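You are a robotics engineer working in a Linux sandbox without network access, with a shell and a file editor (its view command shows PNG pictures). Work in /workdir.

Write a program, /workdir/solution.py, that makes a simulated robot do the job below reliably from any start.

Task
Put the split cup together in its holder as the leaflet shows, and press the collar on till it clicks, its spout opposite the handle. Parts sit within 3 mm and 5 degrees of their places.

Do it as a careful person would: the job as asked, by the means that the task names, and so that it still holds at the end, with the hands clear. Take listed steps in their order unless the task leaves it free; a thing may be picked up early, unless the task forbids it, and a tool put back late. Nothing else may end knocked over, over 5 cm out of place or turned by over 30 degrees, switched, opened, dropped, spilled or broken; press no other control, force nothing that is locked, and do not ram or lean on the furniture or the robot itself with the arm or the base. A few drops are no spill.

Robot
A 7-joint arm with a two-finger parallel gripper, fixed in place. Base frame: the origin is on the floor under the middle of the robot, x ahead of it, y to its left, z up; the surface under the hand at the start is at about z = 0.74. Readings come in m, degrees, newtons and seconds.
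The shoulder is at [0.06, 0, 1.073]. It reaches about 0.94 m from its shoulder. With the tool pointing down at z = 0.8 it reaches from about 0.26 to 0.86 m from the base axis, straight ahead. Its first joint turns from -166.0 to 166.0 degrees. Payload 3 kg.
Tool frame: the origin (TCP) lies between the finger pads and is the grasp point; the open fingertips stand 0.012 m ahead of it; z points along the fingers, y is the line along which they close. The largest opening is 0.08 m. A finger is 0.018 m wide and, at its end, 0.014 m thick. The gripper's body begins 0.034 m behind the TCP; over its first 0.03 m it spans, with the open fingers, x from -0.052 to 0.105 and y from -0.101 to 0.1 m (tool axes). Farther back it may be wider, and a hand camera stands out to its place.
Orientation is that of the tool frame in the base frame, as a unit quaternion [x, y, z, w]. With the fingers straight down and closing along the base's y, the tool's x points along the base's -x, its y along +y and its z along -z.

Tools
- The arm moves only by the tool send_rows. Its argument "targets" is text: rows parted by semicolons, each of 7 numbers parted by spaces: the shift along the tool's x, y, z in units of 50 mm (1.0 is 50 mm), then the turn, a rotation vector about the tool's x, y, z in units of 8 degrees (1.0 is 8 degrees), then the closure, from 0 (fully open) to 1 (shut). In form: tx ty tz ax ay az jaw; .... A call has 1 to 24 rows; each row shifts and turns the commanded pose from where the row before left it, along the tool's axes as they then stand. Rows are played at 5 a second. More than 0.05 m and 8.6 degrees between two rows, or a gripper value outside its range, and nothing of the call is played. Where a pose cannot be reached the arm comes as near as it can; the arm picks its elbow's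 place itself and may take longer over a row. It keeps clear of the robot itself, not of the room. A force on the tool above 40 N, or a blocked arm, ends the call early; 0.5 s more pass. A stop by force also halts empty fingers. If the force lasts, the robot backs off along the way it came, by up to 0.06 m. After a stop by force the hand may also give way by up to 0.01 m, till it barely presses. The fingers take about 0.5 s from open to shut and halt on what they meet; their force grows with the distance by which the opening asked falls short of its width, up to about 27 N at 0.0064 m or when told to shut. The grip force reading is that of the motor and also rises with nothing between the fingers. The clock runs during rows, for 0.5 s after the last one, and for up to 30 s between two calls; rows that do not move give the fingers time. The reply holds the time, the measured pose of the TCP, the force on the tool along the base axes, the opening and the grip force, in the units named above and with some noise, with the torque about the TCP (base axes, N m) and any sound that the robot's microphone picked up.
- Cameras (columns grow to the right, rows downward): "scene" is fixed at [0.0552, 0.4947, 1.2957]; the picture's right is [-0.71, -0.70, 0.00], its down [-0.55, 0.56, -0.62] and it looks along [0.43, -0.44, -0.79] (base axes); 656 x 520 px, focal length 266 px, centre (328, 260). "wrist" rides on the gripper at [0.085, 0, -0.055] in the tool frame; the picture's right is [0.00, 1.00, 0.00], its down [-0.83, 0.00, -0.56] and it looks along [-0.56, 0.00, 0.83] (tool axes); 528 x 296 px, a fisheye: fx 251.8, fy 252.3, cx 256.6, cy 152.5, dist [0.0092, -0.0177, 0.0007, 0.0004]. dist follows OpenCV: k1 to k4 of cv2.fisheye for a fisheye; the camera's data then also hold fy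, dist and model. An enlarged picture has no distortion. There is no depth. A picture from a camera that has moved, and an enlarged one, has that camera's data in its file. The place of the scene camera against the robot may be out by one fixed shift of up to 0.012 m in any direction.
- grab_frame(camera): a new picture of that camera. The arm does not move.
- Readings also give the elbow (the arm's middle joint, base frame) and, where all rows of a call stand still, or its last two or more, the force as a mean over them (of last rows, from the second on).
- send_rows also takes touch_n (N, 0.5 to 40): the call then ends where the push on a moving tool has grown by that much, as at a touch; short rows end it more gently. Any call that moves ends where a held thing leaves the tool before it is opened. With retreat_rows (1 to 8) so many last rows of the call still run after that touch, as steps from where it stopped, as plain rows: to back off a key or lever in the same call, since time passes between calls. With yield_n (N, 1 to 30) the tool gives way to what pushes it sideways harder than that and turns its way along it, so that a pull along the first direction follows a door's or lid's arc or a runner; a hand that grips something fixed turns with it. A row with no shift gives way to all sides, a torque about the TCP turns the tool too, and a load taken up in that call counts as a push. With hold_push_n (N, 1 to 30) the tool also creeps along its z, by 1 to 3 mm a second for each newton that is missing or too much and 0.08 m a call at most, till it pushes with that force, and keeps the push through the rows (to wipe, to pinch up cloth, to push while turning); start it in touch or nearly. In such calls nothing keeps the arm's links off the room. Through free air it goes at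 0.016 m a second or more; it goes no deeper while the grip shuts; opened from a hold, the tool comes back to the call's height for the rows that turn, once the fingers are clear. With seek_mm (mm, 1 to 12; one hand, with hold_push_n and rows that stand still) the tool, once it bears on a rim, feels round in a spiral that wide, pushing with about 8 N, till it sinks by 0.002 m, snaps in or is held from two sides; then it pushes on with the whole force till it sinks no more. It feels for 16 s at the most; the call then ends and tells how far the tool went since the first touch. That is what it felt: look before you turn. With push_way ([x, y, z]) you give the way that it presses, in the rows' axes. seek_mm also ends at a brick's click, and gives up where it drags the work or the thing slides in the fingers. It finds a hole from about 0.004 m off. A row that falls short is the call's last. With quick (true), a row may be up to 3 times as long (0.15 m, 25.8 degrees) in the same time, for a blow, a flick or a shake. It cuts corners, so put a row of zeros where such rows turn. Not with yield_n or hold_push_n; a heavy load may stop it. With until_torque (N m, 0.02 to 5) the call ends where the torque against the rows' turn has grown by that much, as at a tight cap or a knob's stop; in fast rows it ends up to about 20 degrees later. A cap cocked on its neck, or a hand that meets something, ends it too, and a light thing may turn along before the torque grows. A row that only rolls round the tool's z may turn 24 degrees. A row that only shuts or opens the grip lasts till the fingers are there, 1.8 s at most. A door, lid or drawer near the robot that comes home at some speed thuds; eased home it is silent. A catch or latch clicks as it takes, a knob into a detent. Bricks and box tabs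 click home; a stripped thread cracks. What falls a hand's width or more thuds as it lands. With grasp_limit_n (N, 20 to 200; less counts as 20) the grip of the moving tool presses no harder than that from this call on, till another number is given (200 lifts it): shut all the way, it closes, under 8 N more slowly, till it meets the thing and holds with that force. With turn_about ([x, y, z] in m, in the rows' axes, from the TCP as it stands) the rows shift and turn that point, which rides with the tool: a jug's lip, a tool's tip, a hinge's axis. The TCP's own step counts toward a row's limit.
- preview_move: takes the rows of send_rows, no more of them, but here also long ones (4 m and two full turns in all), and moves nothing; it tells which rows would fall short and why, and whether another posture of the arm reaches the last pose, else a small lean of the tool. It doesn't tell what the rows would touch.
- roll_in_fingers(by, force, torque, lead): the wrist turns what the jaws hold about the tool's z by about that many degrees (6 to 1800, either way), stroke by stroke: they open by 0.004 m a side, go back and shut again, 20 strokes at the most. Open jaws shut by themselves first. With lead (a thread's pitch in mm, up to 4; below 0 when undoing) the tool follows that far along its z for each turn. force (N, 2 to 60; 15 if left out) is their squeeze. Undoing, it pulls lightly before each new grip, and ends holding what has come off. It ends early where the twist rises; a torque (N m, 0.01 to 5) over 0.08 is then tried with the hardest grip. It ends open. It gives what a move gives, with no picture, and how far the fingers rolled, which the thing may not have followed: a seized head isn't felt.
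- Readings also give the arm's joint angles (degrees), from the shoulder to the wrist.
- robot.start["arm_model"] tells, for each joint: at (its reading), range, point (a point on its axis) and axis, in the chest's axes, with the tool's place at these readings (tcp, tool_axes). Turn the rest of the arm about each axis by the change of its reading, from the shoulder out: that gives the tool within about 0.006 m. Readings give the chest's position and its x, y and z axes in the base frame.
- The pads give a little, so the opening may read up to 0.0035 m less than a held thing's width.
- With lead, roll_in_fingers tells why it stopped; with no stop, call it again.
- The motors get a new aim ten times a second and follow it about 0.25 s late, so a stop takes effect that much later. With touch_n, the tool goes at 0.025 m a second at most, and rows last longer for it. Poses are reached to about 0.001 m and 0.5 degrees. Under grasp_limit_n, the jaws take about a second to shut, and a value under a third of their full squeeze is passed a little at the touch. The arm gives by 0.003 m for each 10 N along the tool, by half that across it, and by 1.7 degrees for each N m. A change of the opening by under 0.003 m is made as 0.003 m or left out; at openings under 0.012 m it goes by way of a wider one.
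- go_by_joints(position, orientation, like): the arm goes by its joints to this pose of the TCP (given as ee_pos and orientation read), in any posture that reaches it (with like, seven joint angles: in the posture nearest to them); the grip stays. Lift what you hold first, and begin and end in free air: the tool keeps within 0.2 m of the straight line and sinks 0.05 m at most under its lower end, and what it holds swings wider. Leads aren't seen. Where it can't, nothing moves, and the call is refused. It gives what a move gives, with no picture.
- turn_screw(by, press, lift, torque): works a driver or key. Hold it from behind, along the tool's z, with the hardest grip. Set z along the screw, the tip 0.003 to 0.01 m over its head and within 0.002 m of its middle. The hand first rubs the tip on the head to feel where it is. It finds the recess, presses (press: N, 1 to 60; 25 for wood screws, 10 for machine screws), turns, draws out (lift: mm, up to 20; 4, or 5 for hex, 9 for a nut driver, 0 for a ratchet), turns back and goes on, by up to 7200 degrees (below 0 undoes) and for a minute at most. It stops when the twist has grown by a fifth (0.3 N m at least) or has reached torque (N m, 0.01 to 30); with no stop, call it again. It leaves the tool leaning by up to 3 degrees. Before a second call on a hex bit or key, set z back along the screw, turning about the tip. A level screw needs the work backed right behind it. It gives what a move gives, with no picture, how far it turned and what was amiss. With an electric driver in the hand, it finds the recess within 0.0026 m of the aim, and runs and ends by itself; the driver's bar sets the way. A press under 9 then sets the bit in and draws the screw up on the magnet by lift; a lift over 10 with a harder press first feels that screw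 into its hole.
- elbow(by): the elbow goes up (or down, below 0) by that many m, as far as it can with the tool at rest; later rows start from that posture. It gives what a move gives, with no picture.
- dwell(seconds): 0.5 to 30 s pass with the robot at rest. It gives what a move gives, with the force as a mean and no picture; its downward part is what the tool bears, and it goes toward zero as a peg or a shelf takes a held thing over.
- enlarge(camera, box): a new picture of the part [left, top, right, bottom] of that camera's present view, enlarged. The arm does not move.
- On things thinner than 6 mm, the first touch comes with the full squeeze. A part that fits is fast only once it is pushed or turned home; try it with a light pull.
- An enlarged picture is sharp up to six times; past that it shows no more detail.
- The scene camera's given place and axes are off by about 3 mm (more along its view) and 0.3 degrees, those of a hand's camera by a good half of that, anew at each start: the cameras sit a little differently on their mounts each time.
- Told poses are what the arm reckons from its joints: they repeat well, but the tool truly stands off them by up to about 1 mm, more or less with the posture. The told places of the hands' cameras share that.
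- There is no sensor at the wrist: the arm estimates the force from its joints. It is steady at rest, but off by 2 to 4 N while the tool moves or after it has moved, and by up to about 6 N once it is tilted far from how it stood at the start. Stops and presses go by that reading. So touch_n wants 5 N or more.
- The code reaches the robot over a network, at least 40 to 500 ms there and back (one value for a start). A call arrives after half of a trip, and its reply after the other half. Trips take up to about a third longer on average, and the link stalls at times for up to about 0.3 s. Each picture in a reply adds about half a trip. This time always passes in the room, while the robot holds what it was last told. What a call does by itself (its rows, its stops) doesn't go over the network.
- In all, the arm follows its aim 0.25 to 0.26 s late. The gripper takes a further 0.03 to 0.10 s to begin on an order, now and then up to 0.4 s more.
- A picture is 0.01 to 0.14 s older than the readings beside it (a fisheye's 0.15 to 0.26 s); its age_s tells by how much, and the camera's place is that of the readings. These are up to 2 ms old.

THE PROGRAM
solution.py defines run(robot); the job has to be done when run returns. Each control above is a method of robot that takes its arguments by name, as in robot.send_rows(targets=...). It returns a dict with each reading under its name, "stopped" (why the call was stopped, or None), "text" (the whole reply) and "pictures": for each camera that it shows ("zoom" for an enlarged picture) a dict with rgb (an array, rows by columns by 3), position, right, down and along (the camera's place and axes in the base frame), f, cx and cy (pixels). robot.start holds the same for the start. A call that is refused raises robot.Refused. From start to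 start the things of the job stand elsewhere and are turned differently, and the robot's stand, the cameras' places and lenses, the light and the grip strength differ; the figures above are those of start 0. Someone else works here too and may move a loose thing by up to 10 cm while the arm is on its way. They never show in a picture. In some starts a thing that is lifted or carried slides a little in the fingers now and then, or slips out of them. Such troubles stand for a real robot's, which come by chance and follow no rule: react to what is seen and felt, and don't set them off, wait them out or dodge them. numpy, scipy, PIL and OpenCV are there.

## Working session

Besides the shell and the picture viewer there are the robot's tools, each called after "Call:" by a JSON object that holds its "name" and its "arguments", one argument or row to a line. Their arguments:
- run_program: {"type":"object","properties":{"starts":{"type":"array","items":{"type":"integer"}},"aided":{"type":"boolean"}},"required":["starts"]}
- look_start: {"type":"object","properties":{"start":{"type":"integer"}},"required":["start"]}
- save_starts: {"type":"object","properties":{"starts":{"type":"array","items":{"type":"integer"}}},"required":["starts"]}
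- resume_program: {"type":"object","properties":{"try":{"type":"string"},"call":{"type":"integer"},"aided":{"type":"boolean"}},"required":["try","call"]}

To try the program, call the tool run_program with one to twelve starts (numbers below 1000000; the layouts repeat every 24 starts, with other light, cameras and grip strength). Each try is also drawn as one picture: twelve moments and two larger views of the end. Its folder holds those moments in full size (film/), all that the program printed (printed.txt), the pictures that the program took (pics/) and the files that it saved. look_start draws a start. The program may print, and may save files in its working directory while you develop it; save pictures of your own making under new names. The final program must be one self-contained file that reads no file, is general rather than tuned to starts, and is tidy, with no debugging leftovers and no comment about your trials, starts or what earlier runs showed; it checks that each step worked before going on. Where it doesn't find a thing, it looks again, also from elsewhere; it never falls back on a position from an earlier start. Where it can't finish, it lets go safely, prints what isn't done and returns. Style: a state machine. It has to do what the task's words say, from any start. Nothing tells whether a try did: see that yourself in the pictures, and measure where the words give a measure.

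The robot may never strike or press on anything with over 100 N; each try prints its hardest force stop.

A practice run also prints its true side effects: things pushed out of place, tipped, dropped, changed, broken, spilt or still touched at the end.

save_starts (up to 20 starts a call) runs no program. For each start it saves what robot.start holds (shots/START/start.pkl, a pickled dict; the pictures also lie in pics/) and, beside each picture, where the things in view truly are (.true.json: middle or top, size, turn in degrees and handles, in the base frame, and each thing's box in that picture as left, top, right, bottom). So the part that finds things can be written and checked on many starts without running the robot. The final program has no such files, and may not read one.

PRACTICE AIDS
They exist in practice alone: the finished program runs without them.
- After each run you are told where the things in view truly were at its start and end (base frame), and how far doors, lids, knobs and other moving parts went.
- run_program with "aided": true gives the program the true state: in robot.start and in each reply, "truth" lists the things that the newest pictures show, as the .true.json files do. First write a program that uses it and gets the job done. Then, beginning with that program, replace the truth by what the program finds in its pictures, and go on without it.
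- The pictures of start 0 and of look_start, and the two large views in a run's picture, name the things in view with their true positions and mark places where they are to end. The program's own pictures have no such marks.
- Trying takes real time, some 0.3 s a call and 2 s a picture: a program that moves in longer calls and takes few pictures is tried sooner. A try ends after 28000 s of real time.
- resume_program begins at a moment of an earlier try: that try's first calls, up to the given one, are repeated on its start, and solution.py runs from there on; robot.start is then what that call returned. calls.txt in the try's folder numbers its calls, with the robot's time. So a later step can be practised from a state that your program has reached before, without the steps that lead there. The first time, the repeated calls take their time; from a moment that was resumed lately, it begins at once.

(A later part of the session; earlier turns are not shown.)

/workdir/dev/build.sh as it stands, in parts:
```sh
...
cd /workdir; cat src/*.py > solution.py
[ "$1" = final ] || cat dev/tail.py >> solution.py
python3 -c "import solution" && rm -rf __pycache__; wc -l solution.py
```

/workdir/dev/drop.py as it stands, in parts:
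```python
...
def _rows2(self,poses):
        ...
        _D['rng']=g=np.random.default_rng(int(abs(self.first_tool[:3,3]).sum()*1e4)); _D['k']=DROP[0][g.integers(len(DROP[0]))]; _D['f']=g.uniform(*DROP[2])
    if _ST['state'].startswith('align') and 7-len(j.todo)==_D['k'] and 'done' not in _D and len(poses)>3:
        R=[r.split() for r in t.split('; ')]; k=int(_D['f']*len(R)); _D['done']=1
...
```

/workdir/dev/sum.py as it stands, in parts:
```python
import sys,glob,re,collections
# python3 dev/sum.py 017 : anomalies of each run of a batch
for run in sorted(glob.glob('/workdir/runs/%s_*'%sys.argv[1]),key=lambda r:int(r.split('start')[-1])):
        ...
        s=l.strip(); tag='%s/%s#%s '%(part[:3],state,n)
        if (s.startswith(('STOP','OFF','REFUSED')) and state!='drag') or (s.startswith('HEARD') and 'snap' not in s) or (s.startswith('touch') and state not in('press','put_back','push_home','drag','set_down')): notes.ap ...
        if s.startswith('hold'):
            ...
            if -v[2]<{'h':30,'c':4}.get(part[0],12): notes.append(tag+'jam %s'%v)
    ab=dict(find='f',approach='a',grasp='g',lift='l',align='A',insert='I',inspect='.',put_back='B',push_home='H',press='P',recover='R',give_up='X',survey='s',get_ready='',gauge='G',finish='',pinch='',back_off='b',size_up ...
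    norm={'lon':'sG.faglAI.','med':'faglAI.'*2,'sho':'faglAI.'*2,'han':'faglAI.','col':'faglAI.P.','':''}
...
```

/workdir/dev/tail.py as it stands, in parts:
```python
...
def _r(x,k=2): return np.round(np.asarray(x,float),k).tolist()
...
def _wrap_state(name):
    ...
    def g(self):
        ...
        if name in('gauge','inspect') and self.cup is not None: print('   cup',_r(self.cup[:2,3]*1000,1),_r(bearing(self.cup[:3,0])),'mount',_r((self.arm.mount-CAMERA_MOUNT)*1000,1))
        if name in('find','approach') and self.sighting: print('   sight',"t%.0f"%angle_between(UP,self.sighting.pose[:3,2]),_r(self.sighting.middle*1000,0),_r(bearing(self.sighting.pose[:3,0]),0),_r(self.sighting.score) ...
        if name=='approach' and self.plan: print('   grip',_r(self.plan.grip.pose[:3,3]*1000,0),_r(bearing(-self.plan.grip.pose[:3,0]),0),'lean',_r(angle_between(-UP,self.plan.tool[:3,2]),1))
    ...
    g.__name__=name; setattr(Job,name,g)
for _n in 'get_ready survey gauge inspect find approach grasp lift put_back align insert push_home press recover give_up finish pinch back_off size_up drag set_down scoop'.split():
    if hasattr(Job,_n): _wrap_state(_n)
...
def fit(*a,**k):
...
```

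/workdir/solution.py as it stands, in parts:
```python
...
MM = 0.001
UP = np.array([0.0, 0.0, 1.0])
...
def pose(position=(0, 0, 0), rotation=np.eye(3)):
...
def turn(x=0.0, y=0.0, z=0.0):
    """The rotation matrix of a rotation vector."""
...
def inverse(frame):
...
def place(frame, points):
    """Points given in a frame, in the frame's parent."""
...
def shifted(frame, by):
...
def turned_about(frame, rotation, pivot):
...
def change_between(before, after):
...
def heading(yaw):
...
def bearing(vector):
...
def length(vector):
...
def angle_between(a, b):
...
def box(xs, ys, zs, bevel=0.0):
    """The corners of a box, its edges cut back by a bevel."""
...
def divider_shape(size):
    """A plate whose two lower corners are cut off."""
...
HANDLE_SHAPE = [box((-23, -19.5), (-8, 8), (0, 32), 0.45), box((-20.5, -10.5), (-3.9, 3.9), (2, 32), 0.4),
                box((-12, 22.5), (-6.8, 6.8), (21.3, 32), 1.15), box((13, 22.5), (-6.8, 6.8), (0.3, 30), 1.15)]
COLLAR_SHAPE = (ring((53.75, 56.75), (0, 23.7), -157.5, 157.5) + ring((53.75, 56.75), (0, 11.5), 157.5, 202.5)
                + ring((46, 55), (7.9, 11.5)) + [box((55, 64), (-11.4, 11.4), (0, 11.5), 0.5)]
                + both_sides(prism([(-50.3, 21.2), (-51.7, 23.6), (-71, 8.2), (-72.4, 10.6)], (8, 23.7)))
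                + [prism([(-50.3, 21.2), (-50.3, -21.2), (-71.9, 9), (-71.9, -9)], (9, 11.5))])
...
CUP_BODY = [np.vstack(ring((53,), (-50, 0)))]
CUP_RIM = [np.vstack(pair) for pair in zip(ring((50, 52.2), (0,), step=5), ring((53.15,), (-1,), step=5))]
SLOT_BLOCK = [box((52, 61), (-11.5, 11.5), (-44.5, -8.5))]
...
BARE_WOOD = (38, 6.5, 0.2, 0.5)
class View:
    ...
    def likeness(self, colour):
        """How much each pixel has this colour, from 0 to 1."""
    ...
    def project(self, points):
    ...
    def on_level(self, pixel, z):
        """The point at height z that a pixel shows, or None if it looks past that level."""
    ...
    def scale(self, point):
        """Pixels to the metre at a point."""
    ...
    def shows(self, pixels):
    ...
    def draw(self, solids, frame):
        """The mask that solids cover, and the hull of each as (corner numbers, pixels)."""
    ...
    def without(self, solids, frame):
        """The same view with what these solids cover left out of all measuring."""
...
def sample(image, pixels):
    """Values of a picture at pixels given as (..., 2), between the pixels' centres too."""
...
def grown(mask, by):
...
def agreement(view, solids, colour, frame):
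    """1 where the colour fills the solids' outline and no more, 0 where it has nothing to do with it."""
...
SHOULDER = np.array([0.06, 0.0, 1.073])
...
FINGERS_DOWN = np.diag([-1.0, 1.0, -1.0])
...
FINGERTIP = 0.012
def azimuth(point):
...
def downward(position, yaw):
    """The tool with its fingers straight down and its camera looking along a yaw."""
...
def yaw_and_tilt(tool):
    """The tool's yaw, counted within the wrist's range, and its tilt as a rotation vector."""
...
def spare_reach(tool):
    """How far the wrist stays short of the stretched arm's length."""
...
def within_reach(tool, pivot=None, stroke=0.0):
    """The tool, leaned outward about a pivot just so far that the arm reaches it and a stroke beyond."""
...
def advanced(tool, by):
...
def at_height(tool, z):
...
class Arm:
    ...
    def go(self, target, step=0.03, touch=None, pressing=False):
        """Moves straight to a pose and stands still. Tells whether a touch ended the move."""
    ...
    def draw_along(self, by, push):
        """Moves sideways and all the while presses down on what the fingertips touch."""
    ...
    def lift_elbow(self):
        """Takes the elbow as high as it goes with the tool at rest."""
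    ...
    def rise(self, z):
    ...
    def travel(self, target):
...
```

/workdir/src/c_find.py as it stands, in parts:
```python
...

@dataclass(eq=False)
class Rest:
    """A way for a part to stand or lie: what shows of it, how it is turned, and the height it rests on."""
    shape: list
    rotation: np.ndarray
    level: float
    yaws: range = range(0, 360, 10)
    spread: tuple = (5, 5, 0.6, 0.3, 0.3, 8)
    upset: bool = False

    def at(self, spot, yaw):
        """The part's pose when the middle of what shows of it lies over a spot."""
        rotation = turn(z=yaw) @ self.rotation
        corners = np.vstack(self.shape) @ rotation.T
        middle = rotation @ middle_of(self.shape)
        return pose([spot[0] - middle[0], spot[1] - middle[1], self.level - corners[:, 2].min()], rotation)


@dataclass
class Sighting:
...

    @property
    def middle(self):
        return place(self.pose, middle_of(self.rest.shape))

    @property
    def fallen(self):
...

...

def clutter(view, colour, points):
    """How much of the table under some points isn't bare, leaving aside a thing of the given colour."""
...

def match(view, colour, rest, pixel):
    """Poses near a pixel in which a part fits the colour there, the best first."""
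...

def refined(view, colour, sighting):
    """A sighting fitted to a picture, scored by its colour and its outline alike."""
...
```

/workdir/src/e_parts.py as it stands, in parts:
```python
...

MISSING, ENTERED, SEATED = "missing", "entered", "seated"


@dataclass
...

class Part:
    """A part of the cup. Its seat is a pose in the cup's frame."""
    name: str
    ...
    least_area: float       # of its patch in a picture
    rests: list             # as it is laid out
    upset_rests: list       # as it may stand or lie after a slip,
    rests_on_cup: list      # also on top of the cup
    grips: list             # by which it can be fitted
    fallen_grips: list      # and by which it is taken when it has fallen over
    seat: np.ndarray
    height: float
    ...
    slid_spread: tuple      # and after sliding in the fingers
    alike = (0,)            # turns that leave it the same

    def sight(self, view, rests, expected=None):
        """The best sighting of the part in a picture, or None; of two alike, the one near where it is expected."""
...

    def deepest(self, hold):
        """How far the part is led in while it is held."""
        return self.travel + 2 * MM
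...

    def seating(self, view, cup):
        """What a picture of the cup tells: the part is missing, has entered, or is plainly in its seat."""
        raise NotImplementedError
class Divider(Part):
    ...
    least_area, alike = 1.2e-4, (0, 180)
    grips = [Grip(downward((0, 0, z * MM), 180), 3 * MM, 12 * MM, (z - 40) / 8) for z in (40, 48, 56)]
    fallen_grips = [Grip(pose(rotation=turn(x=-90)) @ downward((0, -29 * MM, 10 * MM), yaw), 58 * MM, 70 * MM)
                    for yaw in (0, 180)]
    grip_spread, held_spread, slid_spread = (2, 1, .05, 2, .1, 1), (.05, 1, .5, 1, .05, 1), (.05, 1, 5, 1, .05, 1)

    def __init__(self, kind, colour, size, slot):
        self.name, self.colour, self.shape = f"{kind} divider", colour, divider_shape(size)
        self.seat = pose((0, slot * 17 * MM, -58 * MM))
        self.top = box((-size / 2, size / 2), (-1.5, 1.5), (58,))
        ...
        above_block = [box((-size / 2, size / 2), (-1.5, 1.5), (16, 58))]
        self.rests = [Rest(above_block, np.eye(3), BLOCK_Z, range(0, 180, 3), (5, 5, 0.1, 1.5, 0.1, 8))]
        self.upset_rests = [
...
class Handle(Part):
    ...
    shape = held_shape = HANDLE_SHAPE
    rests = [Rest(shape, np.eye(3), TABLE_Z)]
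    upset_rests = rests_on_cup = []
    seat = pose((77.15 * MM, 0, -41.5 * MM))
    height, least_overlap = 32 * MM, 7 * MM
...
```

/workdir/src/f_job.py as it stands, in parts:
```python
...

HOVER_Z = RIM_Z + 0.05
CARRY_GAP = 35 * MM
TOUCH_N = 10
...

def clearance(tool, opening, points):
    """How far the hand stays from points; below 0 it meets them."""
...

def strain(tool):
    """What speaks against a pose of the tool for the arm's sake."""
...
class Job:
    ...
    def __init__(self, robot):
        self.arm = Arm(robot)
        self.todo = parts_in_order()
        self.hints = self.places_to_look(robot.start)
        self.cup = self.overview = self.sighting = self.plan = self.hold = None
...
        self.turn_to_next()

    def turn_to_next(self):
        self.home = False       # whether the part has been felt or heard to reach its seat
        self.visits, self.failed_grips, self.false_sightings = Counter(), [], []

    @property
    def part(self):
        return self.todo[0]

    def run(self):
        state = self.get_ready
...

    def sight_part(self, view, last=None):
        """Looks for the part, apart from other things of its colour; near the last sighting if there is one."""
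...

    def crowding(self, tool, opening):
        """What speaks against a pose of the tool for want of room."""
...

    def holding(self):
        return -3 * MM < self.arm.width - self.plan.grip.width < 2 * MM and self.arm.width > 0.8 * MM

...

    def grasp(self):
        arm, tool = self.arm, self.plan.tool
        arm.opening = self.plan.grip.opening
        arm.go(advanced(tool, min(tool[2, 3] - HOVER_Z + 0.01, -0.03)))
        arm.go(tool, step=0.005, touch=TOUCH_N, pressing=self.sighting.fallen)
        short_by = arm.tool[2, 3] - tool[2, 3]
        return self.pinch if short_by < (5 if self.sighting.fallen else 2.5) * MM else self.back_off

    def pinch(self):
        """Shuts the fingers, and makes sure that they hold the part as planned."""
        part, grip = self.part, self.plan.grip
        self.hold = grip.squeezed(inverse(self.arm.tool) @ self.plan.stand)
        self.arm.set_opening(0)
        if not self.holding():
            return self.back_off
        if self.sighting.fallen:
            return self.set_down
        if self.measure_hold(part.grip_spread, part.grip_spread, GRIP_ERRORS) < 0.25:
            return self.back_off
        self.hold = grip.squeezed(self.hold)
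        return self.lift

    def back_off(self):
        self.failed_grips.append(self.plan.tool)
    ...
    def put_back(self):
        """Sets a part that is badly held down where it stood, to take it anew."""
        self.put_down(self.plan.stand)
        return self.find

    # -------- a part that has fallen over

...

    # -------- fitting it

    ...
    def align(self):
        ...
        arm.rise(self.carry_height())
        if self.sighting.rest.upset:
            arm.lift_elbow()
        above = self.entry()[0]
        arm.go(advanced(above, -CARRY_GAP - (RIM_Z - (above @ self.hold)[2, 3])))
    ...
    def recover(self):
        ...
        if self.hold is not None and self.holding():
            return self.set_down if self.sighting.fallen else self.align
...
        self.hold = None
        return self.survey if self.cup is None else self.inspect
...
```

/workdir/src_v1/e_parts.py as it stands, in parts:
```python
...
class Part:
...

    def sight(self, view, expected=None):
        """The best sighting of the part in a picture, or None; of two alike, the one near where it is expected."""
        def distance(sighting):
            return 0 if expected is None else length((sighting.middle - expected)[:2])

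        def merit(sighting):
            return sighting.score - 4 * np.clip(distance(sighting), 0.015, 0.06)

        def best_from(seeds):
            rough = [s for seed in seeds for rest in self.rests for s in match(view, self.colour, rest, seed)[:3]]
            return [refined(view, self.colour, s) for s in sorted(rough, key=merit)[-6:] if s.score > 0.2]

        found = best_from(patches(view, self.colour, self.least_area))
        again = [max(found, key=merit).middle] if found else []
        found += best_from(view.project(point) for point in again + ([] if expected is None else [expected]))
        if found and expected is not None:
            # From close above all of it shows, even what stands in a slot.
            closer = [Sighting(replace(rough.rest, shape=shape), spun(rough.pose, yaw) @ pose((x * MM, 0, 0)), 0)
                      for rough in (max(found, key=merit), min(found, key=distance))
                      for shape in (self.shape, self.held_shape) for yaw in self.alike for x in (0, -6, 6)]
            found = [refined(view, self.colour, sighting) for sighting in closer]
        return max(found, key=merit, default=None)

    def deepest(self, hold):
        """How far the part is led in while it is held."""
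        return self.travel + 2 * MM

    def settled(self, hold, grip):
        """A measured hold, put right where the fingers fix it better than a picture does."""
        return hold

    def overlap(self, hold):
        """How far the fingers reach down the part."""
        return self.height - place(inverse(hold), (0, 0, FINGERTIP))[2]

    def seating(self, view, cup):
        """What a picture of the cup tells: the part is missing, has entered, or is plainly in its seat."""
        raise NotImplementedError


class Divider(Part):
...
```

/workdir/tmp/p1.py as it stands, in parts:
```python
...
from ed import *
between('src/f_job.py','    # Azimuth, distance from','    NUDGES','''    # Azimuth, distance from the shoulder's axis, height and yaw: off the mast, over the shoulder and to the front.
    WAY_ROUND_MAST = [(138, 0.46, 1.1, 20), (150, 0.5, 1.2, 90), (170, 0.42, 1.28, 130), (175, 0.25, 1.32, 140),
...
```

View /workdir/tmp/a.png

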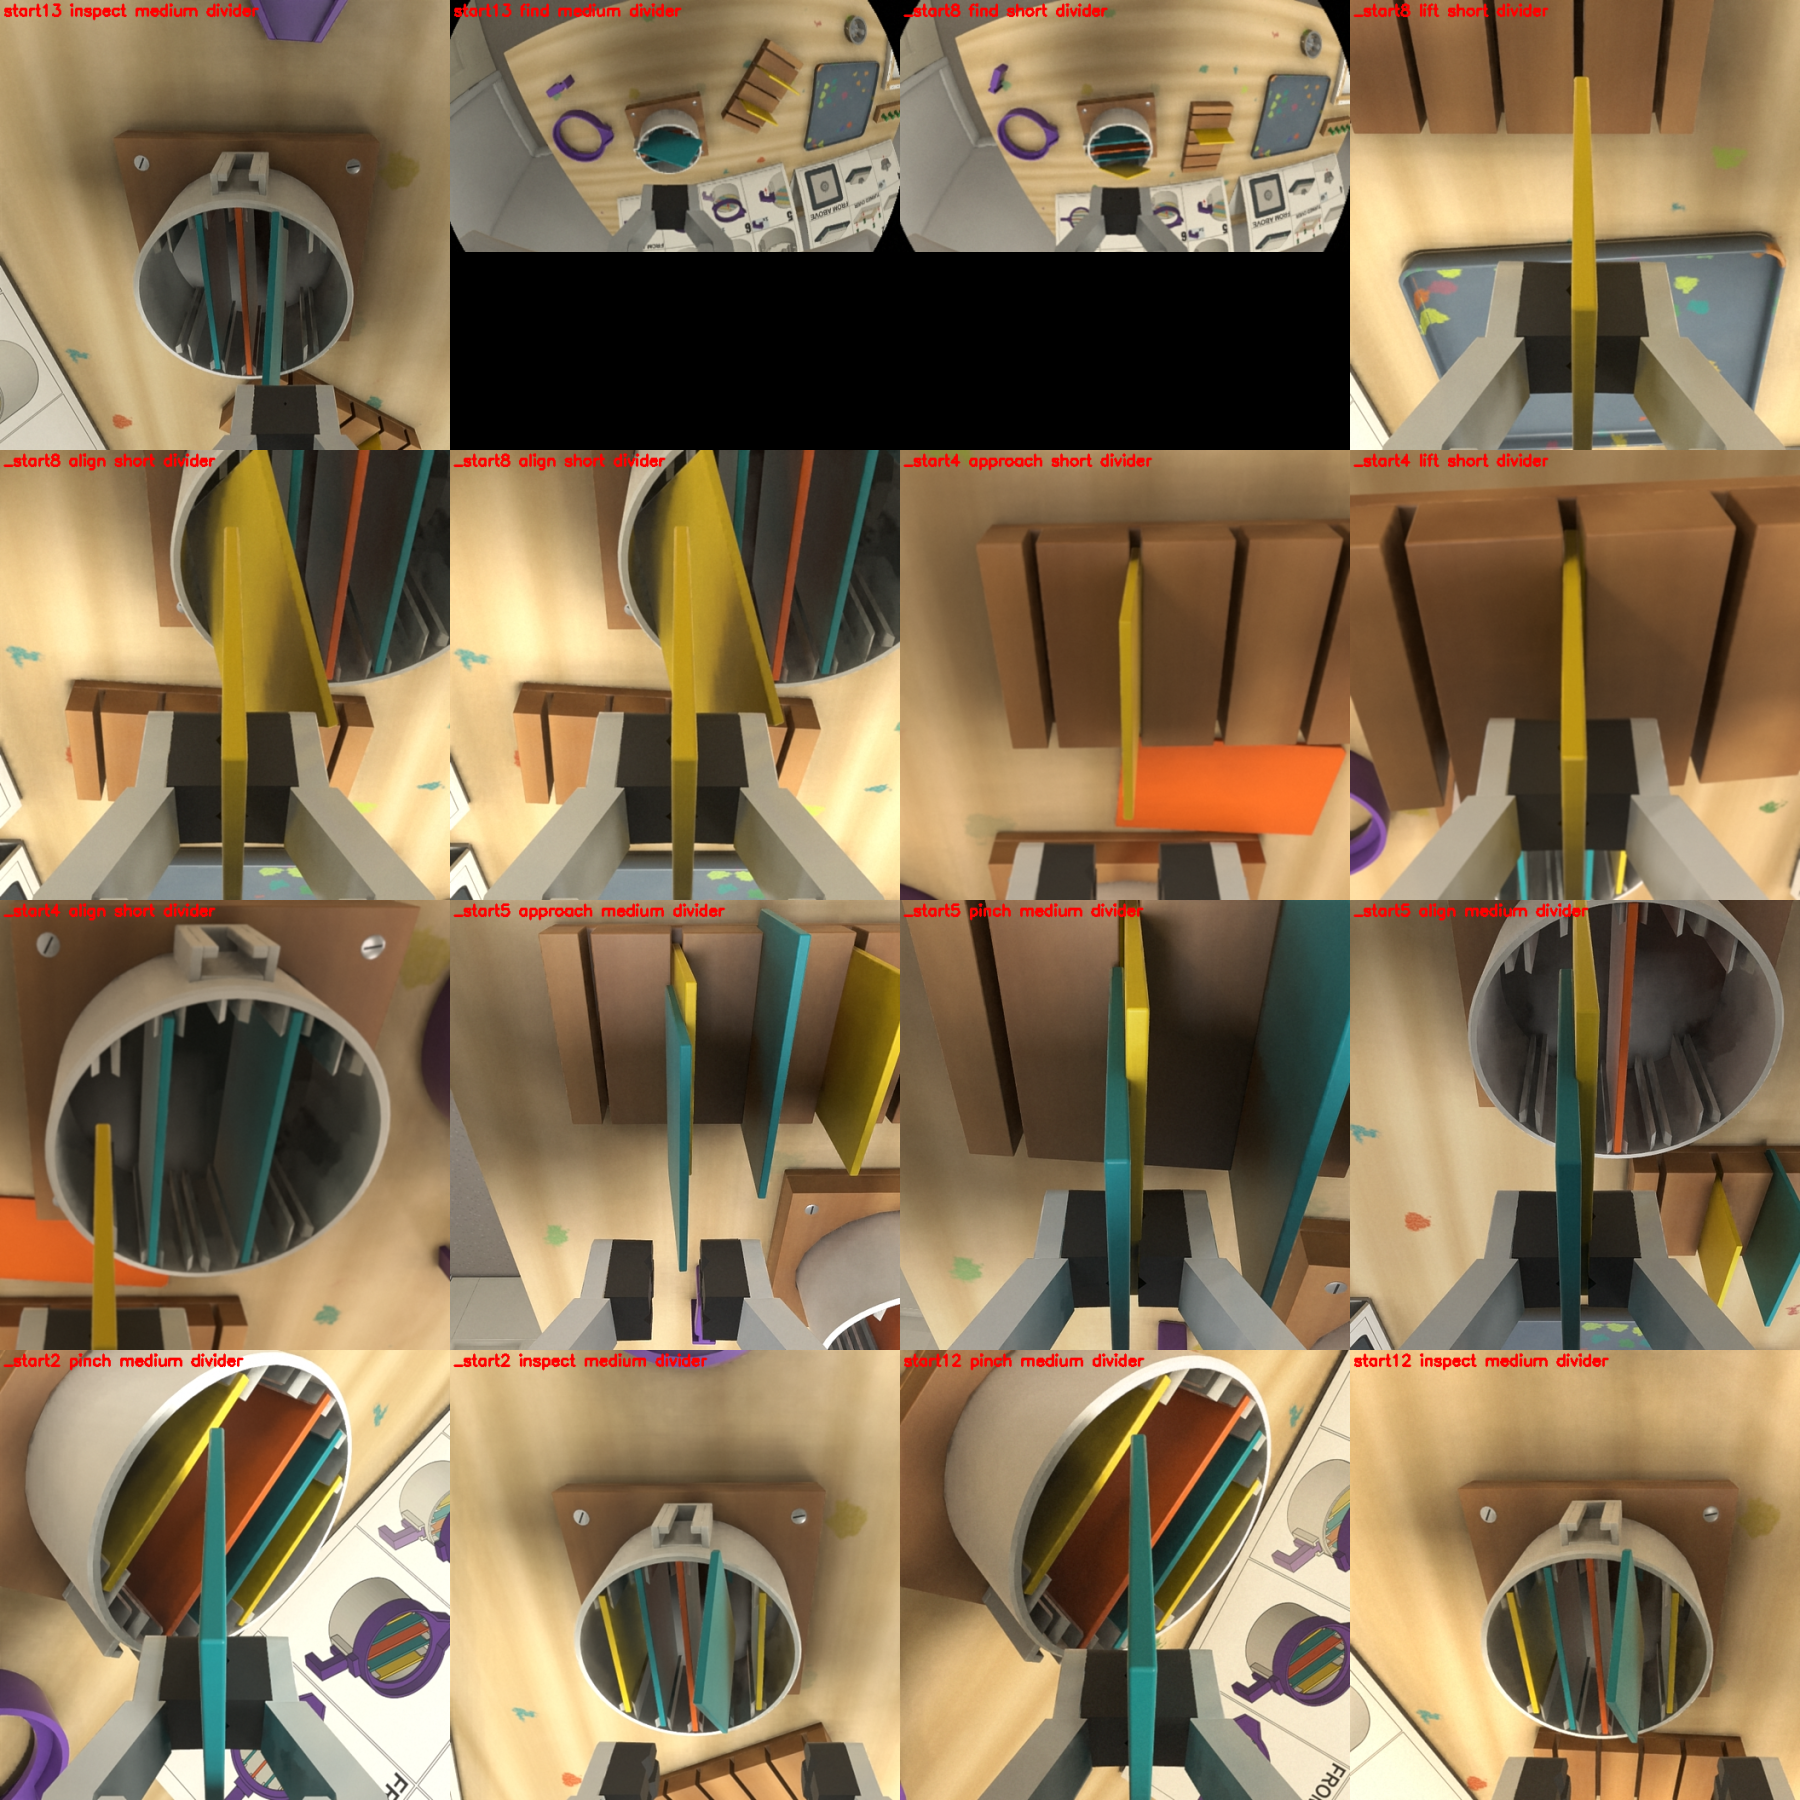

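```bash
cd /workdir && cp -r src src_v2 && grep -A12 'find short' runs/042_start4/out.txt | sed -n '14,26p' | cut -c1-90 && python3 - <<'E'
import sys; sys.path.insert(0,'tmp')
from ed import *
# ---- finding
ed('src/c_find.py',"    upset: bool = False\n","",'''
    @property
    def fallen(self):
        return angle_between(self.pose[:3, 2], UP) > 40
''',"")
between('src/c_find.py',"def clutter(","def match(","")
between('src/c_find.py',"def refined(",None,'''def tumbled_poses(views, solids, colour, spot):
    """Poses near a spot, however turned, in which solids lie within their colour in all views; the best first."""
    random = np.random.default_rng(0)
    middle = middle_of(solids)
    owners = [solids[number] for number in np.linspace(0, len(solids) - 1, 60).round().astype(int)]
    points = np.array([random.dirichlet(np.full(len(solid), 1.5 / len(solid))) @ solid for solid in owners]) - middle
    levels = [cv2.GaussianBlur(view.likeness(colour) * ~view.hidden, (0, 0), MM * view.scale(spot)) for view in views]

    def fill(guesses):
        clouds = guesses[:, None, :3] + points @ Rotation.from_rotvec(guesses[:, 3:]).as_matrix().transpose(0, 2, 1)
        inside = np.mean([sample(level, view.project(clouds)) for view, level in zip(views, levels)], 0)
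        return (inside ** 2 * (clouds[..., 2] > TABLE_Z - 3 * MM)).mean(1)

    guesses = np.c_[spot + random.normal(0, 0.015, (2500, 3)), Rotation.random(2500, random).as_rotvec()]
    scores = fill(guesses)
    for stride in np.geomspace(1, 0.1, 160):
        trials = guesses + stride * random.normal(0, np.repeat([0.008, 0.25], 3), guesses.shape)
        trial_scores = fill(trials)
        better = trial_scores > scores
        guesses[better], scores[better] = trials[better], trial_scores[better]
        keep = np.argsort(-scores)[:max(int(0.95 * len(scores)), 40)]
        guesses, scores = guesses[keep], scores[keep]
    return [pose(guess[:3], turn(*np.degrees(guess[3:]))) @ pose(-middle) for guess in guesses]


def refined(views, colour, rest, guess):
    """A sighting fitted to pictures, scored by its colour and its outline alike."""
    frame, support = fit(views, rest.shape, colour, guess, rest.spread)
    return Sighting(rest, frame, (support + np.mean([agreement(view, rest.shape, colour, frame) for view in views])) / 2)
''')
# ---- parts
ed('src/e_parts.py',"""    upset_rests: list       # as it may stand or lie after a slip,
    rests_on_cup: list      # also on top of the cup
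    grips: list             # by which it can be fitted
    fallen_grips: list      # and by which it is taken when it has fallen over
""","""    grips: list             # by which it can be fitted
""","    rests: list             # as it is laid out\n","    rest: Rest              # as it is laid out\n",
"    alike = (0,)            # turns that leave it the same\n","""    lookalikes: list        # turns about its middle that change its look but little
    alike = (0,)            # yaws that leave it the same
    astray = False          # whether it may lie anyhow, after a slip
""")
between('src/e_parts.py',"    def sight(self, view","    def deepest(",'''    def sight(self, view, expected=None):
        """The best sighting of the part as it is laid out, or None; of two alike, the one near where it is expected."""
        def distance(sighting):
            return 0 if expected is None else length((sighting.middle - expected)[:2])

        def merit(sighting):
            return sighting.score - 4 * np.clip(distance(sighting), 0.015, 0.06)

        def best_from(seeds):
            rough = [sighting for seed in seeds for sighting in match(view, self.colour, self.rest, seed)[:3]]
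            return [refined([view], self.colour, self.rest, sighting.pose)
                    for sighting in sorted(rough, key=merit)[-6:] if sighting.score > 0.2]

        found = best_from(patches(view, self.colour, self.least_area))
        again = ([max(found, key=merit).middle] if found else []) + ([] if expected is None else [expected])
        found += best_from(map(view.project, again))
        if found and expected is not None:
            found = [refined([view], self.colour, rest, guess) for rough in (max(found, key=merit), min(found, key=distance))
                     for rest, guess in self.close_guesses(rough.pose)]
        return max(found, key=merit, default=None)

    def close_guesses(self, rough):
        """What a rough pose may turn out to be from close above."""
        return [(self.rest, rough)]

    def sight_anyhow(self, views, spot):
        """The best sighting of the part near a spot, however it lies."""
        anyhow = replace(self.rest, shape=self.shape, spread=(8, 8, 8, 15, 15, 15))

        def best_of(rest, guesses):
            return max((refined(views, self.colour, rest, guess) for guess in guesses), key=lambda found: found.score)

        found = best_of(anyhow, tumbled_poses(views, self.shape, self.colour, spot)[:24:3])
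        found = best_of(anyhow, [turned_about(found.pose, found.pose[:3, :3] @ flip @ found.pose[:3, :3].T, found.middle)
                                 for flip in self.lookalikes])
        tidy = best_of(self.rest, [self.rest.at(found.middle, bearing(found.pose[:3, 0]))])
        return tidy if tidy.score > found.score - 0.05 else found

    def rescues(self, stand, cup, spot):
        """Plans that take the part from where it has fallen to a bare spot or onto the cup, nearer to being fitted."""
        raise NotImplementedError

''')
between('src/e_parts.py',"    fallen_grips = [","    grip_spread, held_spread, slid_spread = (2, 1,","    lookalikes = [turn(), turn(y=180)]\n")
between('src/e_parts.py',"        self.rests = [Rest(above_block","    def deepest(self, hold):\n        return self.height",'''        self.rest = Rest(above_block, np.eye(3), BLOCK_Z, range(0, 180, 3), (5, 5, 0.1, 1.5, 0.1, 8))

    def close_guesses(self, rough):
        return [(replace(self.rest, shape=shape), spun(rough, yaw) @ pose((x * MM, 0, 0)))
                for shape in (self.shape, self.held_shape) for yaw in self.alike for x in (0, -6, 6)]

    def rescues(self, stand, cup, spot):
        """Taken by its edges it goes flat onto the cup, jutting out; taken by its faces it is tipped onto the table."""
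        half, middle = self.size / 2, pose(middle_of(self.shape))
        for face in (spun(stand, yaw) for yaw in self.alike):
            for x, yaw, side in itertools.product((0, -20, 20), (0, 180), (45, -45)):
                grip = Grip(middle @ pose(rotation=turn(x=-90)) @ downward((x * MM, 0, 10.5 * MM), yaw), 58 * MM, 70 * MM,
                            abs(x) / 40)
                yield Plan(face, grip, cup @ pose((17 * heading(side) + 1.5 * UP) * MM, turn(z=side + 90) @ turn(x=90)))
            for (edge, reach, span), along, lean in itertools.product(
                    ((0, 29, half), (90, half, 29), (180, 29, half), (270, half, 29)), (-1, 0, 1), (-30, 0, 30)):
                tip = pose(rotation=turn(y=edge)) @ pose(np.array([along * (span - 12), 0, reach - 13]) * MM, turn(y=lean))
                grip = Grip(middle @ tip @ downward(FINGERTIP * UP, 0), 3 * MM, 13 * MM, 1 + abs(along) / 4)
                tipped = turn(x=25) @ FINGERS_DOWN @ grip.pose[:3, :3].T
                yield Plan(face, grip, Rest(self.shape, tipped, TABLE_Z).at(spot, azimuth(spot)))

''')
ed('src/e_parts.py',"""        self.name, self.colour, self.shape = f"{kind} divider", colour, divider_shape(size)
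""","""        self.name, self.colour, self.size, self.shape = f"{kind} divider", colour, size, divider_shape(size)
""","""    rests = [Rest(shape, np.eye(3), TABLE_Z)]
    upset_rests = rests_on_cup = []
    seat = pose((77""","""    rest = Rest(shape, np.eye(3), TABLE_Z)
    lookalikes = [turn(), turn(z=180)]
    seat = pose((77""","""    rests = [Rest(shape, np.eye(3), TABLE_Z)]
    upset_rests = rests_on_cup = []
    seat = pose((0, 0, -7""","""    rest = Rest(shape, np.eye(3), TABLE_Z)
    lookalikes = [turn(z=yaw) @ turn(x=flip) for yaw in range(0, 360, 20) for flip in (0, 180)]
    seat = pose((0, 0, -7""",
"for z in (40, 48, 56)]","for z in (40, 48)]",
"""    def seating(self, view, cup):
        guesses""",'''    def rescues(self, stand, cup, spot):
        """Lying on its side it is taken by its ends, and swung over so far that it drops onto its feet."""
        for grip in self.grips:
            yield Plan(stand, grip, self.rest.at(spot, bearing(stand[:3, 0])))
        for side, yaw, way in itertools.product((1, -1), (90, -90), range(0, 360, 30)):
            ends = pose((0, side * 7 * MM, 28 * MM), turn(x=-68 * side)) @ downward((0, 0, 0), yaw)
            yield Plan(stand, Grip(ends, 45.5 * MM, 62 * MM), Rest(self.shape, turn(x=12 * side), TABLE_Z).at(spot, way))

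    def seating(self, view, cup):
        guesses''',
"""    def seating(self, view, cup):
        seat = cup""",'''    def rescues(self, stand, cup, spot):
        return [Plan(stand, grip, self.rest.at(spot, bearing(stand[:3, 0]))) for grip in self.grips]

    def seating(self, view, cup):
        seat = cup''',
"class Part:\n",'''@dataclass
class Plan:
    """How a part is to be moved: where it is, the grip on it, and where it goes."""
    stand: np.ndarray
    grip: Grip
    goal: np.ndarray

    @property
    def tool(self):
        return within_reach(self.stand @ self.grip.pose)

    @property
    def hover(self):
        return downward((*self.tool[:2, 3], HOVER_Z), yaw_and_tilt(self.tool)[0])


class Part:
''','MISSING, ENTERED, SEATED = "missing", "entered", "seated"\n','MISSING, ENTERED, SEATED = "missing", "entered", "seated"\nHOVER_Z = RIM_Z + 0.05\n')
# ---- job
ed('src/f_job.py',"HOVER_Z = RIM_Z + 0.05\n","")
between('src/f_job.py',"def clearance(","def strain(",'''def hand_boxes(opening):
    """Boxes around the fingers, their links, the gripper's body and the camera, by two corners in the tool's frame."""
    gap = opening / 2 / MM
    return np.array([((-10, -gap - 15, -99), (10, gap + 15, 12)), ((-10, -gap - 32, -99), (10, gap + 32, -12)),
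                     ((-52, -101, -99), (35, 101, -34)), ((35, -25, -99), (105, 25, -34))]) * MM


def clearance(tool, opening, points):
    """How far the hand stays from points; below 0 it meets them."""
    local = place(inverse(tool), points)
    return min(np.maximum(low - local, local - high).max(1).min() for low, high in hand_boxes(opening))


def above_table(tool, opening):
    """How far the hand's lowest corner stays above the table."""
    return tool[2, 3] + (hand_boxes(opening) * tool[2, :3]).min(1).sum(1).min() - TABLE_Z


''')
ed('src/f_job.py',"""        self.any_upset, self.postponed = False, []
""","""        self.postponed = []
""","""        self.todo = parts_in_order()
""","""        self.todo, self.done = parts_in_order(), []
""","""                self.home = False
                return self.find
            if seating == ENTERED and not self.home:
                return self.press if isinstance(self.part, Collar) else self.push_home
            self.todo.pop(0)
""","""                self.home = False
                return self.find
            if seating == ENTERED and not self.home:
                if isinstance(self.part, Collar):
                    return self.press
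                return self.search if self.visits[self.push_home] % 3 == 2 else self.push_home
            self.done.append(self.todo.pop(0))
""")
between('src/f_job.py',"    def sight_part(","    def crowding(",'''    def apart(self, view):
        """A view without the one other part that has the colour of the handle or of the collar."""
        if isinstance(self.part, Collar):
            return view.without(HANDLE_SHAPE, self.cup @ Handle.seat)
        collar = Collar().sight(view) if isinstance(self.part, Handle) else None
        return view.without(COLLAR_SHAPE, collar.pose) if collar and collar.score > 0.6 else view

    def sight_part(self, view, expected=None):
        return self.part.sight(self.apart(view).without(CUP_BODY, self.cup), expected)

    def find(self):
        if self.part.astray:
            return self.search
        for beyond, left in self.LOOKOUTS:
            self.overlook(self.cup[:3, 3], beyond, left)
            view = self.arm.look()
            for false in self.false_sightings[:-1]:
                view = view.without(false.rest.shape, false.pose)
            self.sighting = self.sight_part(view)
            if self.sighting and self.sighting.score > 0.4:
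                return self.approach
        self.false_sightings = []
        return self.search if self.visits[self.search] < 2 else self.give_up

    def obstacles(self):
        """Points on what stands in the hand's way: the cup, its holder and the parts fitted so far."""
        side = np.linspace(-68, 68, 15)
        holder = [(x, y, -50) for x in side for y in side if np.hypot(x, y) > 53]
        fitted = [place(part.seat, np.linspace(solid[0], solid[-1], 8) if isinstance(part, Divider) else solid)
                  for part in self.done for solid in ([part.top] if isinstance(part, Divider) else part.shape)]
        return place(self.cup, np.vstack([*CUP_RIM, *SLOT_BLOCK, np.array(holder) * MM, *fitted]))

''')
between('src/f_job.py',"    def crowding(","    def holding(",'''    def drawbacks(self, plan):
        """What speaks against a plan, want of room aside."""
        take, put = plan.stand @ plan.grip.pose, plan.goal @ plan.grip.pose
        failures = sum(length(change_between(take, tool)) < 6 for tool in self.failed_grips)
        return strain(take) + strain(put) + plan.grip.drawback + 2 * failures + length(change_between(take, self.arm.tool)) / 300

    def best_plan(self, stand, grips):
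        """The plan for fitting the part that the arm reaches, at both its ends, with the most room for the hand."""
        part, obstacles = self.part, self.obstacles()

        def cost(plan):
            return self.drawbacks(plan) + 400 * max(0.012 - clearance(plan.tool, plan.grip.opening, obstacles), 0)

        return min((Plan(spun(stand, yaw), grip, self.cup @ part.seat) for grip in grips for yaw in part.alike), key=cost)

    def approach(self):
        """Hovers over the part and looks closely, till it is where the hand expects it."""
        arm, part, last = self.arm, self.part, self.sighting
        self.plan = first = self.best_plan(last.pose, part.grips)
        arm.opening = first.grip.opening
        arm.travel(first.hover)
        self.sighting = self.sight_part(arm.look(part.shape, last.pose, 0.025), last.middle)
        if not self.sighting or self.sighting.score < 0.55:
            part.astray = len(self.false_sightings) == 2
            self.false_sightings.append(last)
            self.failed_grips.append(first.tool)
            return self.find
        self.plan = self.best_plan(self.sighting.pose, part.grips)
        miss = change_between(first.hover, self.plan.hover)
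        return self.approach if length(miss[:3]) > 12 or length(miss[3:]) > 12 else self.grasp

''')
ed('src/f_job.py',"self.plan.grip.width < 2 * MM","self.plan.grip.width < 1.3 * MM")
between('src/f_job.py',"    def grasp(self):","    def back_off(",'''    def grasp(self):
        arm, tool = self.arm, self.plan.tool
        arm.opening = self.plan.grip.opening
        arm.go(advanced(tool, min(tool[2, 3] - HOVER_Z + 0.01, -0.03)))
        arm.go(tool, step=0.005, touch=TOUCH_N)
        return self.pinch if arm.tool[2, 3] < tool[2, 3] + 2.5 * MM else self.back_off

    def close_on_part(self):
        """Shuts the fingers. Tells whether they hold the part."""
        self.hold = self.plan.grip.squeezed(inverse(self.arm.tool) @ self.plan.stand)
        self.arm.set_opening(0)
        return self.holding()

    def pinch(self):
        """Shuts the fingers, and makes sure that they hold the part as planned."""
        part = self.part
        if not self.close_on_part() or self.measure_hold(part.grip_spread, part.grip_spread, GRIP_ERRORS) < 0.25:
            return self.back_off
        self.hold = self.plan.grip.squeezed(self.hold)
        part.astray = True
        return self.lift

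''')
ed('src/f_job.py',"""        self.put_down(self.plan.stand)
        return self.find
""","""        self.put_down(self.plan.stand)
        self.part.astray = self.plan.stand[2, 3] > BLOCK_Z
        return self.find
""","""        if self.sighting.rest.upset:
            arm.lift_elbow()
""","",
"""            return self.set_down if self.sighting.fallen else self.align
        self.any_upset = self.any_upset or self.hold is not None
""","""            return self.align if np.allclose(self.plan.goal, self.cup @ self.part.seat, atol=0.02) else self.set_down
""")
between('src/f_job.py',"    # -------- a part that has fallen over","    # -------- fitting it",'''    # -------- a part that has gone astray

    def stray_spots(self, view):
        """Where the part's colour shows, other than on parts that stand as they should; on the cup first."""
        part, view = self.part, self.apart(view)
        for other in self.done:
            view = view.without(other.shape, self.cup @ other.seat) if other.name == part.name else view
        tidy = part.sight(view.without(CUP_BODY, self.cup))
        if tidy and tidy.score > 0.75:
            view = view.without(part.shape, tidy.pose)
        spots = []
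        for pixel in patches(view, part.colour, 2 * part.least_area):
            high = view.on_level(pixel, RIM_Z)
            spots.append(high if length(high - self.cup[:3, 3]) < 0.06 else view.on_level(pixel, BLOCK_Z))
        return sorted(spots, key=lambda spot: length(spot - self.cup[:3, 3]))

    def study(self, spot):
        """The best sighting of the part near a spot, from three sides."""
        views, frame = [], [box((-65, 65), (-65, 65), (-20, 30))]
        for yaw in azimuth(spot) + np.array([-90, 0, 100]):
            self.arm.travel(downward((*(spot - 0.02 * heading(yaw))[:2], RIM_Z + 0.1), yaw))
            views.append(self.apart(self.arm.look(frame, pose(spot))))
        return self.part.sight_anyhow(views, spot)

    def search(self):
        """Looks for a part that doesn't stand as it was laid out."""
        self.visits[self.push_home], studied = 0, []
        for beyond, left in self.LOOKOUTS[:4]:
            self.overlook(self.cup[:3, 3], beyond, left)
            self.overview = self.arm.look()
            for spot in self.stray_spots(self.overview):
                if length(spot - self.cup[:3, 3]) > 0.4 or any(length(spot - other) < 0.035 for other in studied):
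                    continue
                studied.append(spot)
                self.sighting = self.study(spot)
                if self.sighting.score > 0.55 and self.sighting.rest is not self.part.rest:
                    return self.size_up
        self.part.astray = False
        return self.find

    def clutter(self, points):
        """How much of the table under some points isn't bare, the stray part aside."""
        view = self.overview
        free = np.maximum(view.likeness(BARE_WOOD), grown(view.draw(self.part.shape, self.sighting.pose)[0], 3))
        pixels = view.project(points * (1, 1, 0) + TABLE_Z * UP)
        return 1 - (sample(free, pixels) * view.shows(pixels)).mean()

    def hindrance(self, spot):
        """What speaks against a spot of the table for taking a part up there."""
        around = spot + [far * heading(way) for far in (0.02, 0.045, 0.06, 0.075) for way in range(0, 360, 15)]
        return (self.clutter(around) + 30 * max(0.03 - spare_reach(downward(spot, 0)), 0)
                + 10 * max(0.17 - length((spot - self.cup[:3, 3])[:2]), 0) + 5 * max(0.4 - length((spot - SHOULDER)[:2]), 0))

    def size_up(self):
        """Chooses how to get at a stray part."""
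        part, obstacles = self.part, self.obstacles()
        dividers_left = sum(isinstance(other, Divider) for other in self.todo)
        if dividers_left > 1 and self.sighting.middle[2] < BLOCK_Z + 0.01 and part not in self.postponed:
            # It lies so low that the dividers which still stand in the block are in the hand's way.
            self.postponed.append(part)
            self.todo.insert(dividers_left - 1, self.todo.pop(0))
            self.turn_to_next()
            return self.find

        def room(plan):
            return min(min(clearance(tool, plan.grip.opening, obstacles), above_table(tool, plan.grip.opening))
                       for tool in (plan.stand @ plan.grip.pose, shifted(plan.goal @ plan.grip.pose, 3 * MM * UP)))

        def cost(plan):
            tilt = angle_between((plan.stand @ plan.grip.pose)[:3, 2], -UP)
            return self.drawbacks(plan) + tilt / 20 + 1500 * max(-2 * MM - room(plan), 0)

        spots = [self.cup[:3, 3] + far * heading(way) - 0.05 * UP for far in (0.18, 0.23) for way in range(0, 360, 10)]
        self.plan = min(part.rescues(self.sighting.pose, self.cup, min(spots, key=self.hindrance)), key=cost)
        hemmed_in = room(self.plan) < -3.5 * MM or len(self.failed_grips) > (2 if self.plan.grip.width < 0.01 else 0)
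        return self.drag if hemmed_in and isinstance(part, Divider) else self.salvage

    def drag(self):
        """Presses on a divider that lies propped or hemmed in, and draws it out onto bare table."""
        arm, middle, obstacles = self.arm, self.sighting.middle, self.obstacles()
        half = self.part.size / 2 * MM
        face = place(self.sighting.pose, [(x, 0, z) for x in np.linspace(-half, half, 11) for z in np.linspace(0, 0.058, 7)])

        def way_cost(by):
            return self.hindrance(middle + by) + length(by) * (0.5 + 50 * self.clutter(face + np.linspace(0, by, 12)[:, None]))

        def tool_cost(tool):
            way = [shifted(tool, by * share) for share in (0, 0.25, 0.5, 1)]
            return (max(strain(step) + 400 * max(0.01 - clearance(step, 0, obstacles), 0) for step in way)
                    + 40 * length(tool[:3, 3] - middle) + 60 * tool[2, 3] + angle_between(tool[:3, 2], -UP) / 20)

        by = min((far * heading(way) for way in range(0, 360, 10) for far in np.arange(0.04, 0.2, 0.02)), key=way_cost)
        tool = min((advanced(downward(tip, yaw) @ pose(rotation=turn(y=lean)), -FINGERTIP)
                    for tip in middle + 0.5 * (face[::4] - middle) for yaw in range(0, 360, 20) for lean in (0, 12)), key=tool_cost)
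        arm.opening = 0
        arm.travel(at_height(tool, RIM_Z + 0.08))
        arm.go(at_height(tool, face[:, 2].max() + 0.02))
        arm.go(at_height(tool, TABLE_Z + FINGERTIP), step=0.005, touch=7, pressing=True)
        arm.draw_along(by, push=7)
        arm.rise(HOVER_Z)
        self.failed_grips = []
        return self.search

    def salvage(self):
        """Grips a stray part as it lies."""
        arm, tool = self.arm, self.plan.tool
        arm.opening = self.plan.grip.opening
        arm.travel(at_height(advanced(tool, -0.04), RIM_Z + 0.1))
        arm.go(advanced(tool, -0.04), step=0.01, touch=TOUCH_N)
        if arm.go(tool, step=0.004, touch=TOUCH_N):
            arm.go(advanced(arm.aim, -0.5 * MM))
        if (tool[:3, 3] - arm.tool[:3, 3]) @ tool[:3, 2] > 4.5 * MM or not self.close_on_part():
            return self.back_off
        arm.go(advanced(arm.aim, -0.03), step=0.006)
        return self.set_down

    def set_down(self):
        self.put_down(self.plan.goal)
        self.failed_grips = []
        return self.scoop if self.plan.goal[2, 3] > RIM_Z - 0.01 and self.plan.grip.width > 0.05 else self.search

    def scoop(self):
        """Takes the divider by the edge that juts out over the cup, stands it on the rim and grips it squarely."""
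        arm, part, flat = self.arm, self.part, self.plan.goal
        raised = shifted(flat @ pose(rotation=turn(x=-52)), 6 * MM * UP)
        self.plan = self.best_plan(raised, [replace(part.grips[1], opening=40 * MM)])
        edge = part.height * UP
        under = shifted(self.plan.tool, place(flat, edge) - place(raised, edge) + 16 * MM * raised[:3, 1])
        arm.opening = self.plan.grip.opening
        arm.rise(RIM_Z + 0.07)
        arm.go(advanced(under, -0.07))
        if arm.go(under, step=0.004, touch=TOUCH_N):
            return self.back_off
        arm.set_opening(30 * MM)
        arm.opening = 0
        arm.go(self.plan.tool, step=0.003, pressing=True)
        return self.stand_up if self.holding() else self.back_off

    def stand_up(self):
        """Stands the divider on the cup's rim and grips it anew, so that it sits squarely in the fingers."""
        arm, raised = self.arm, self.plan.stand
        outward = heading(bearing(raised[:3, 2]))
        upright = pose(self.cup[:3, 3] + 43 * MM * outward, turn(z=bearing(raised[:3, 0])))
        arm.go(shifted(upright @ self.plan.grip.pose, 0.025 * UP), step=0.006)
        arm.lift_elbow()
        arm.go(shifted(arm.aim, -0.04 * UP), step=0.003, touch=6, pressing=True)
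        self.plan = Plan(upright, self.part.grips[0], self.plan.goal)
        arm.set_opening(self.plan.grip.opening)
        arm.go(self.plan.tool, step=0.004, touch=TOUCH_N)
        return self.pinch

''')
ed('dev/tail.py',"drag set_down scoop'","drag set_down scoop search salvage stand_up'","if name in('find','approach') and self.sighting:","if name=='size_up' and self.plan: print('   plan',_r(self.plan.grip.pose[:3,3]*1000,0),'w',self.plan.grip.width,'tilt',_r(angle_between(-UP,self.plan.tool[:3,2]),0),'goal',_r(self.plan.goal[:3,3]*1000,0))\n        if name in('find','approach','search') and self.sighting and not (name=='find' and r==self.search):",
'''"t%.0f"%angle_between(UP,self.sighting.pose[:3,2]),''','''"t%.0f n%.0f"%(angle_between(UP,self.sighting.pose[:3,2]),angle_between(UP,self.sighting.pose[:3,1])),''')
ed('dev/sum.py',"scoop='C'","scoop='C',search='?',salvage='V',stand_up='U'","'drag','set_down')","'drag','set_down','stand_up')")
E
dev/build.sh && (echo "DROP=([0,1,2,3,4],False,(0.05,0.95))"; cat dev/drop.py) >> solution.py; sed -i 's/7-len(j.todo)/len(j.done)/' dev/drop.py; python3 -m pyflakes solution.py 2>/dev/null | head
```

```text
--
find short divider #109 t191
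   sight t2 [25.0, 685.0, 783.0] 0.0 0.88
approach short divider #111 t196
   sight t5 [26.0, 688.0, 775.0] 1.0 0.83
   grip [0.0, 0.0, 40.0] 180.0 lean 5.1
grasp short divider #113 t200
pinch short divider #115 t207
   hold [-1.9, -0.0, -0.5, -0.0, -0.0, 0.0] w 0.0027 sup 0.63 ov 29.5
lift short divider #117 t208
   hold [-1.9, 0.0, -0.2, 0.0, -0.0, 0.0] w 0.0027 sup 0.66 ov 29.8
align short divider #120 t212
   hold [-1.9, 0.0, -0.3, 0.0, -0.0, 0.0] w 0.0027 sup 0.65 ov 29.7
1512 solution.py
```

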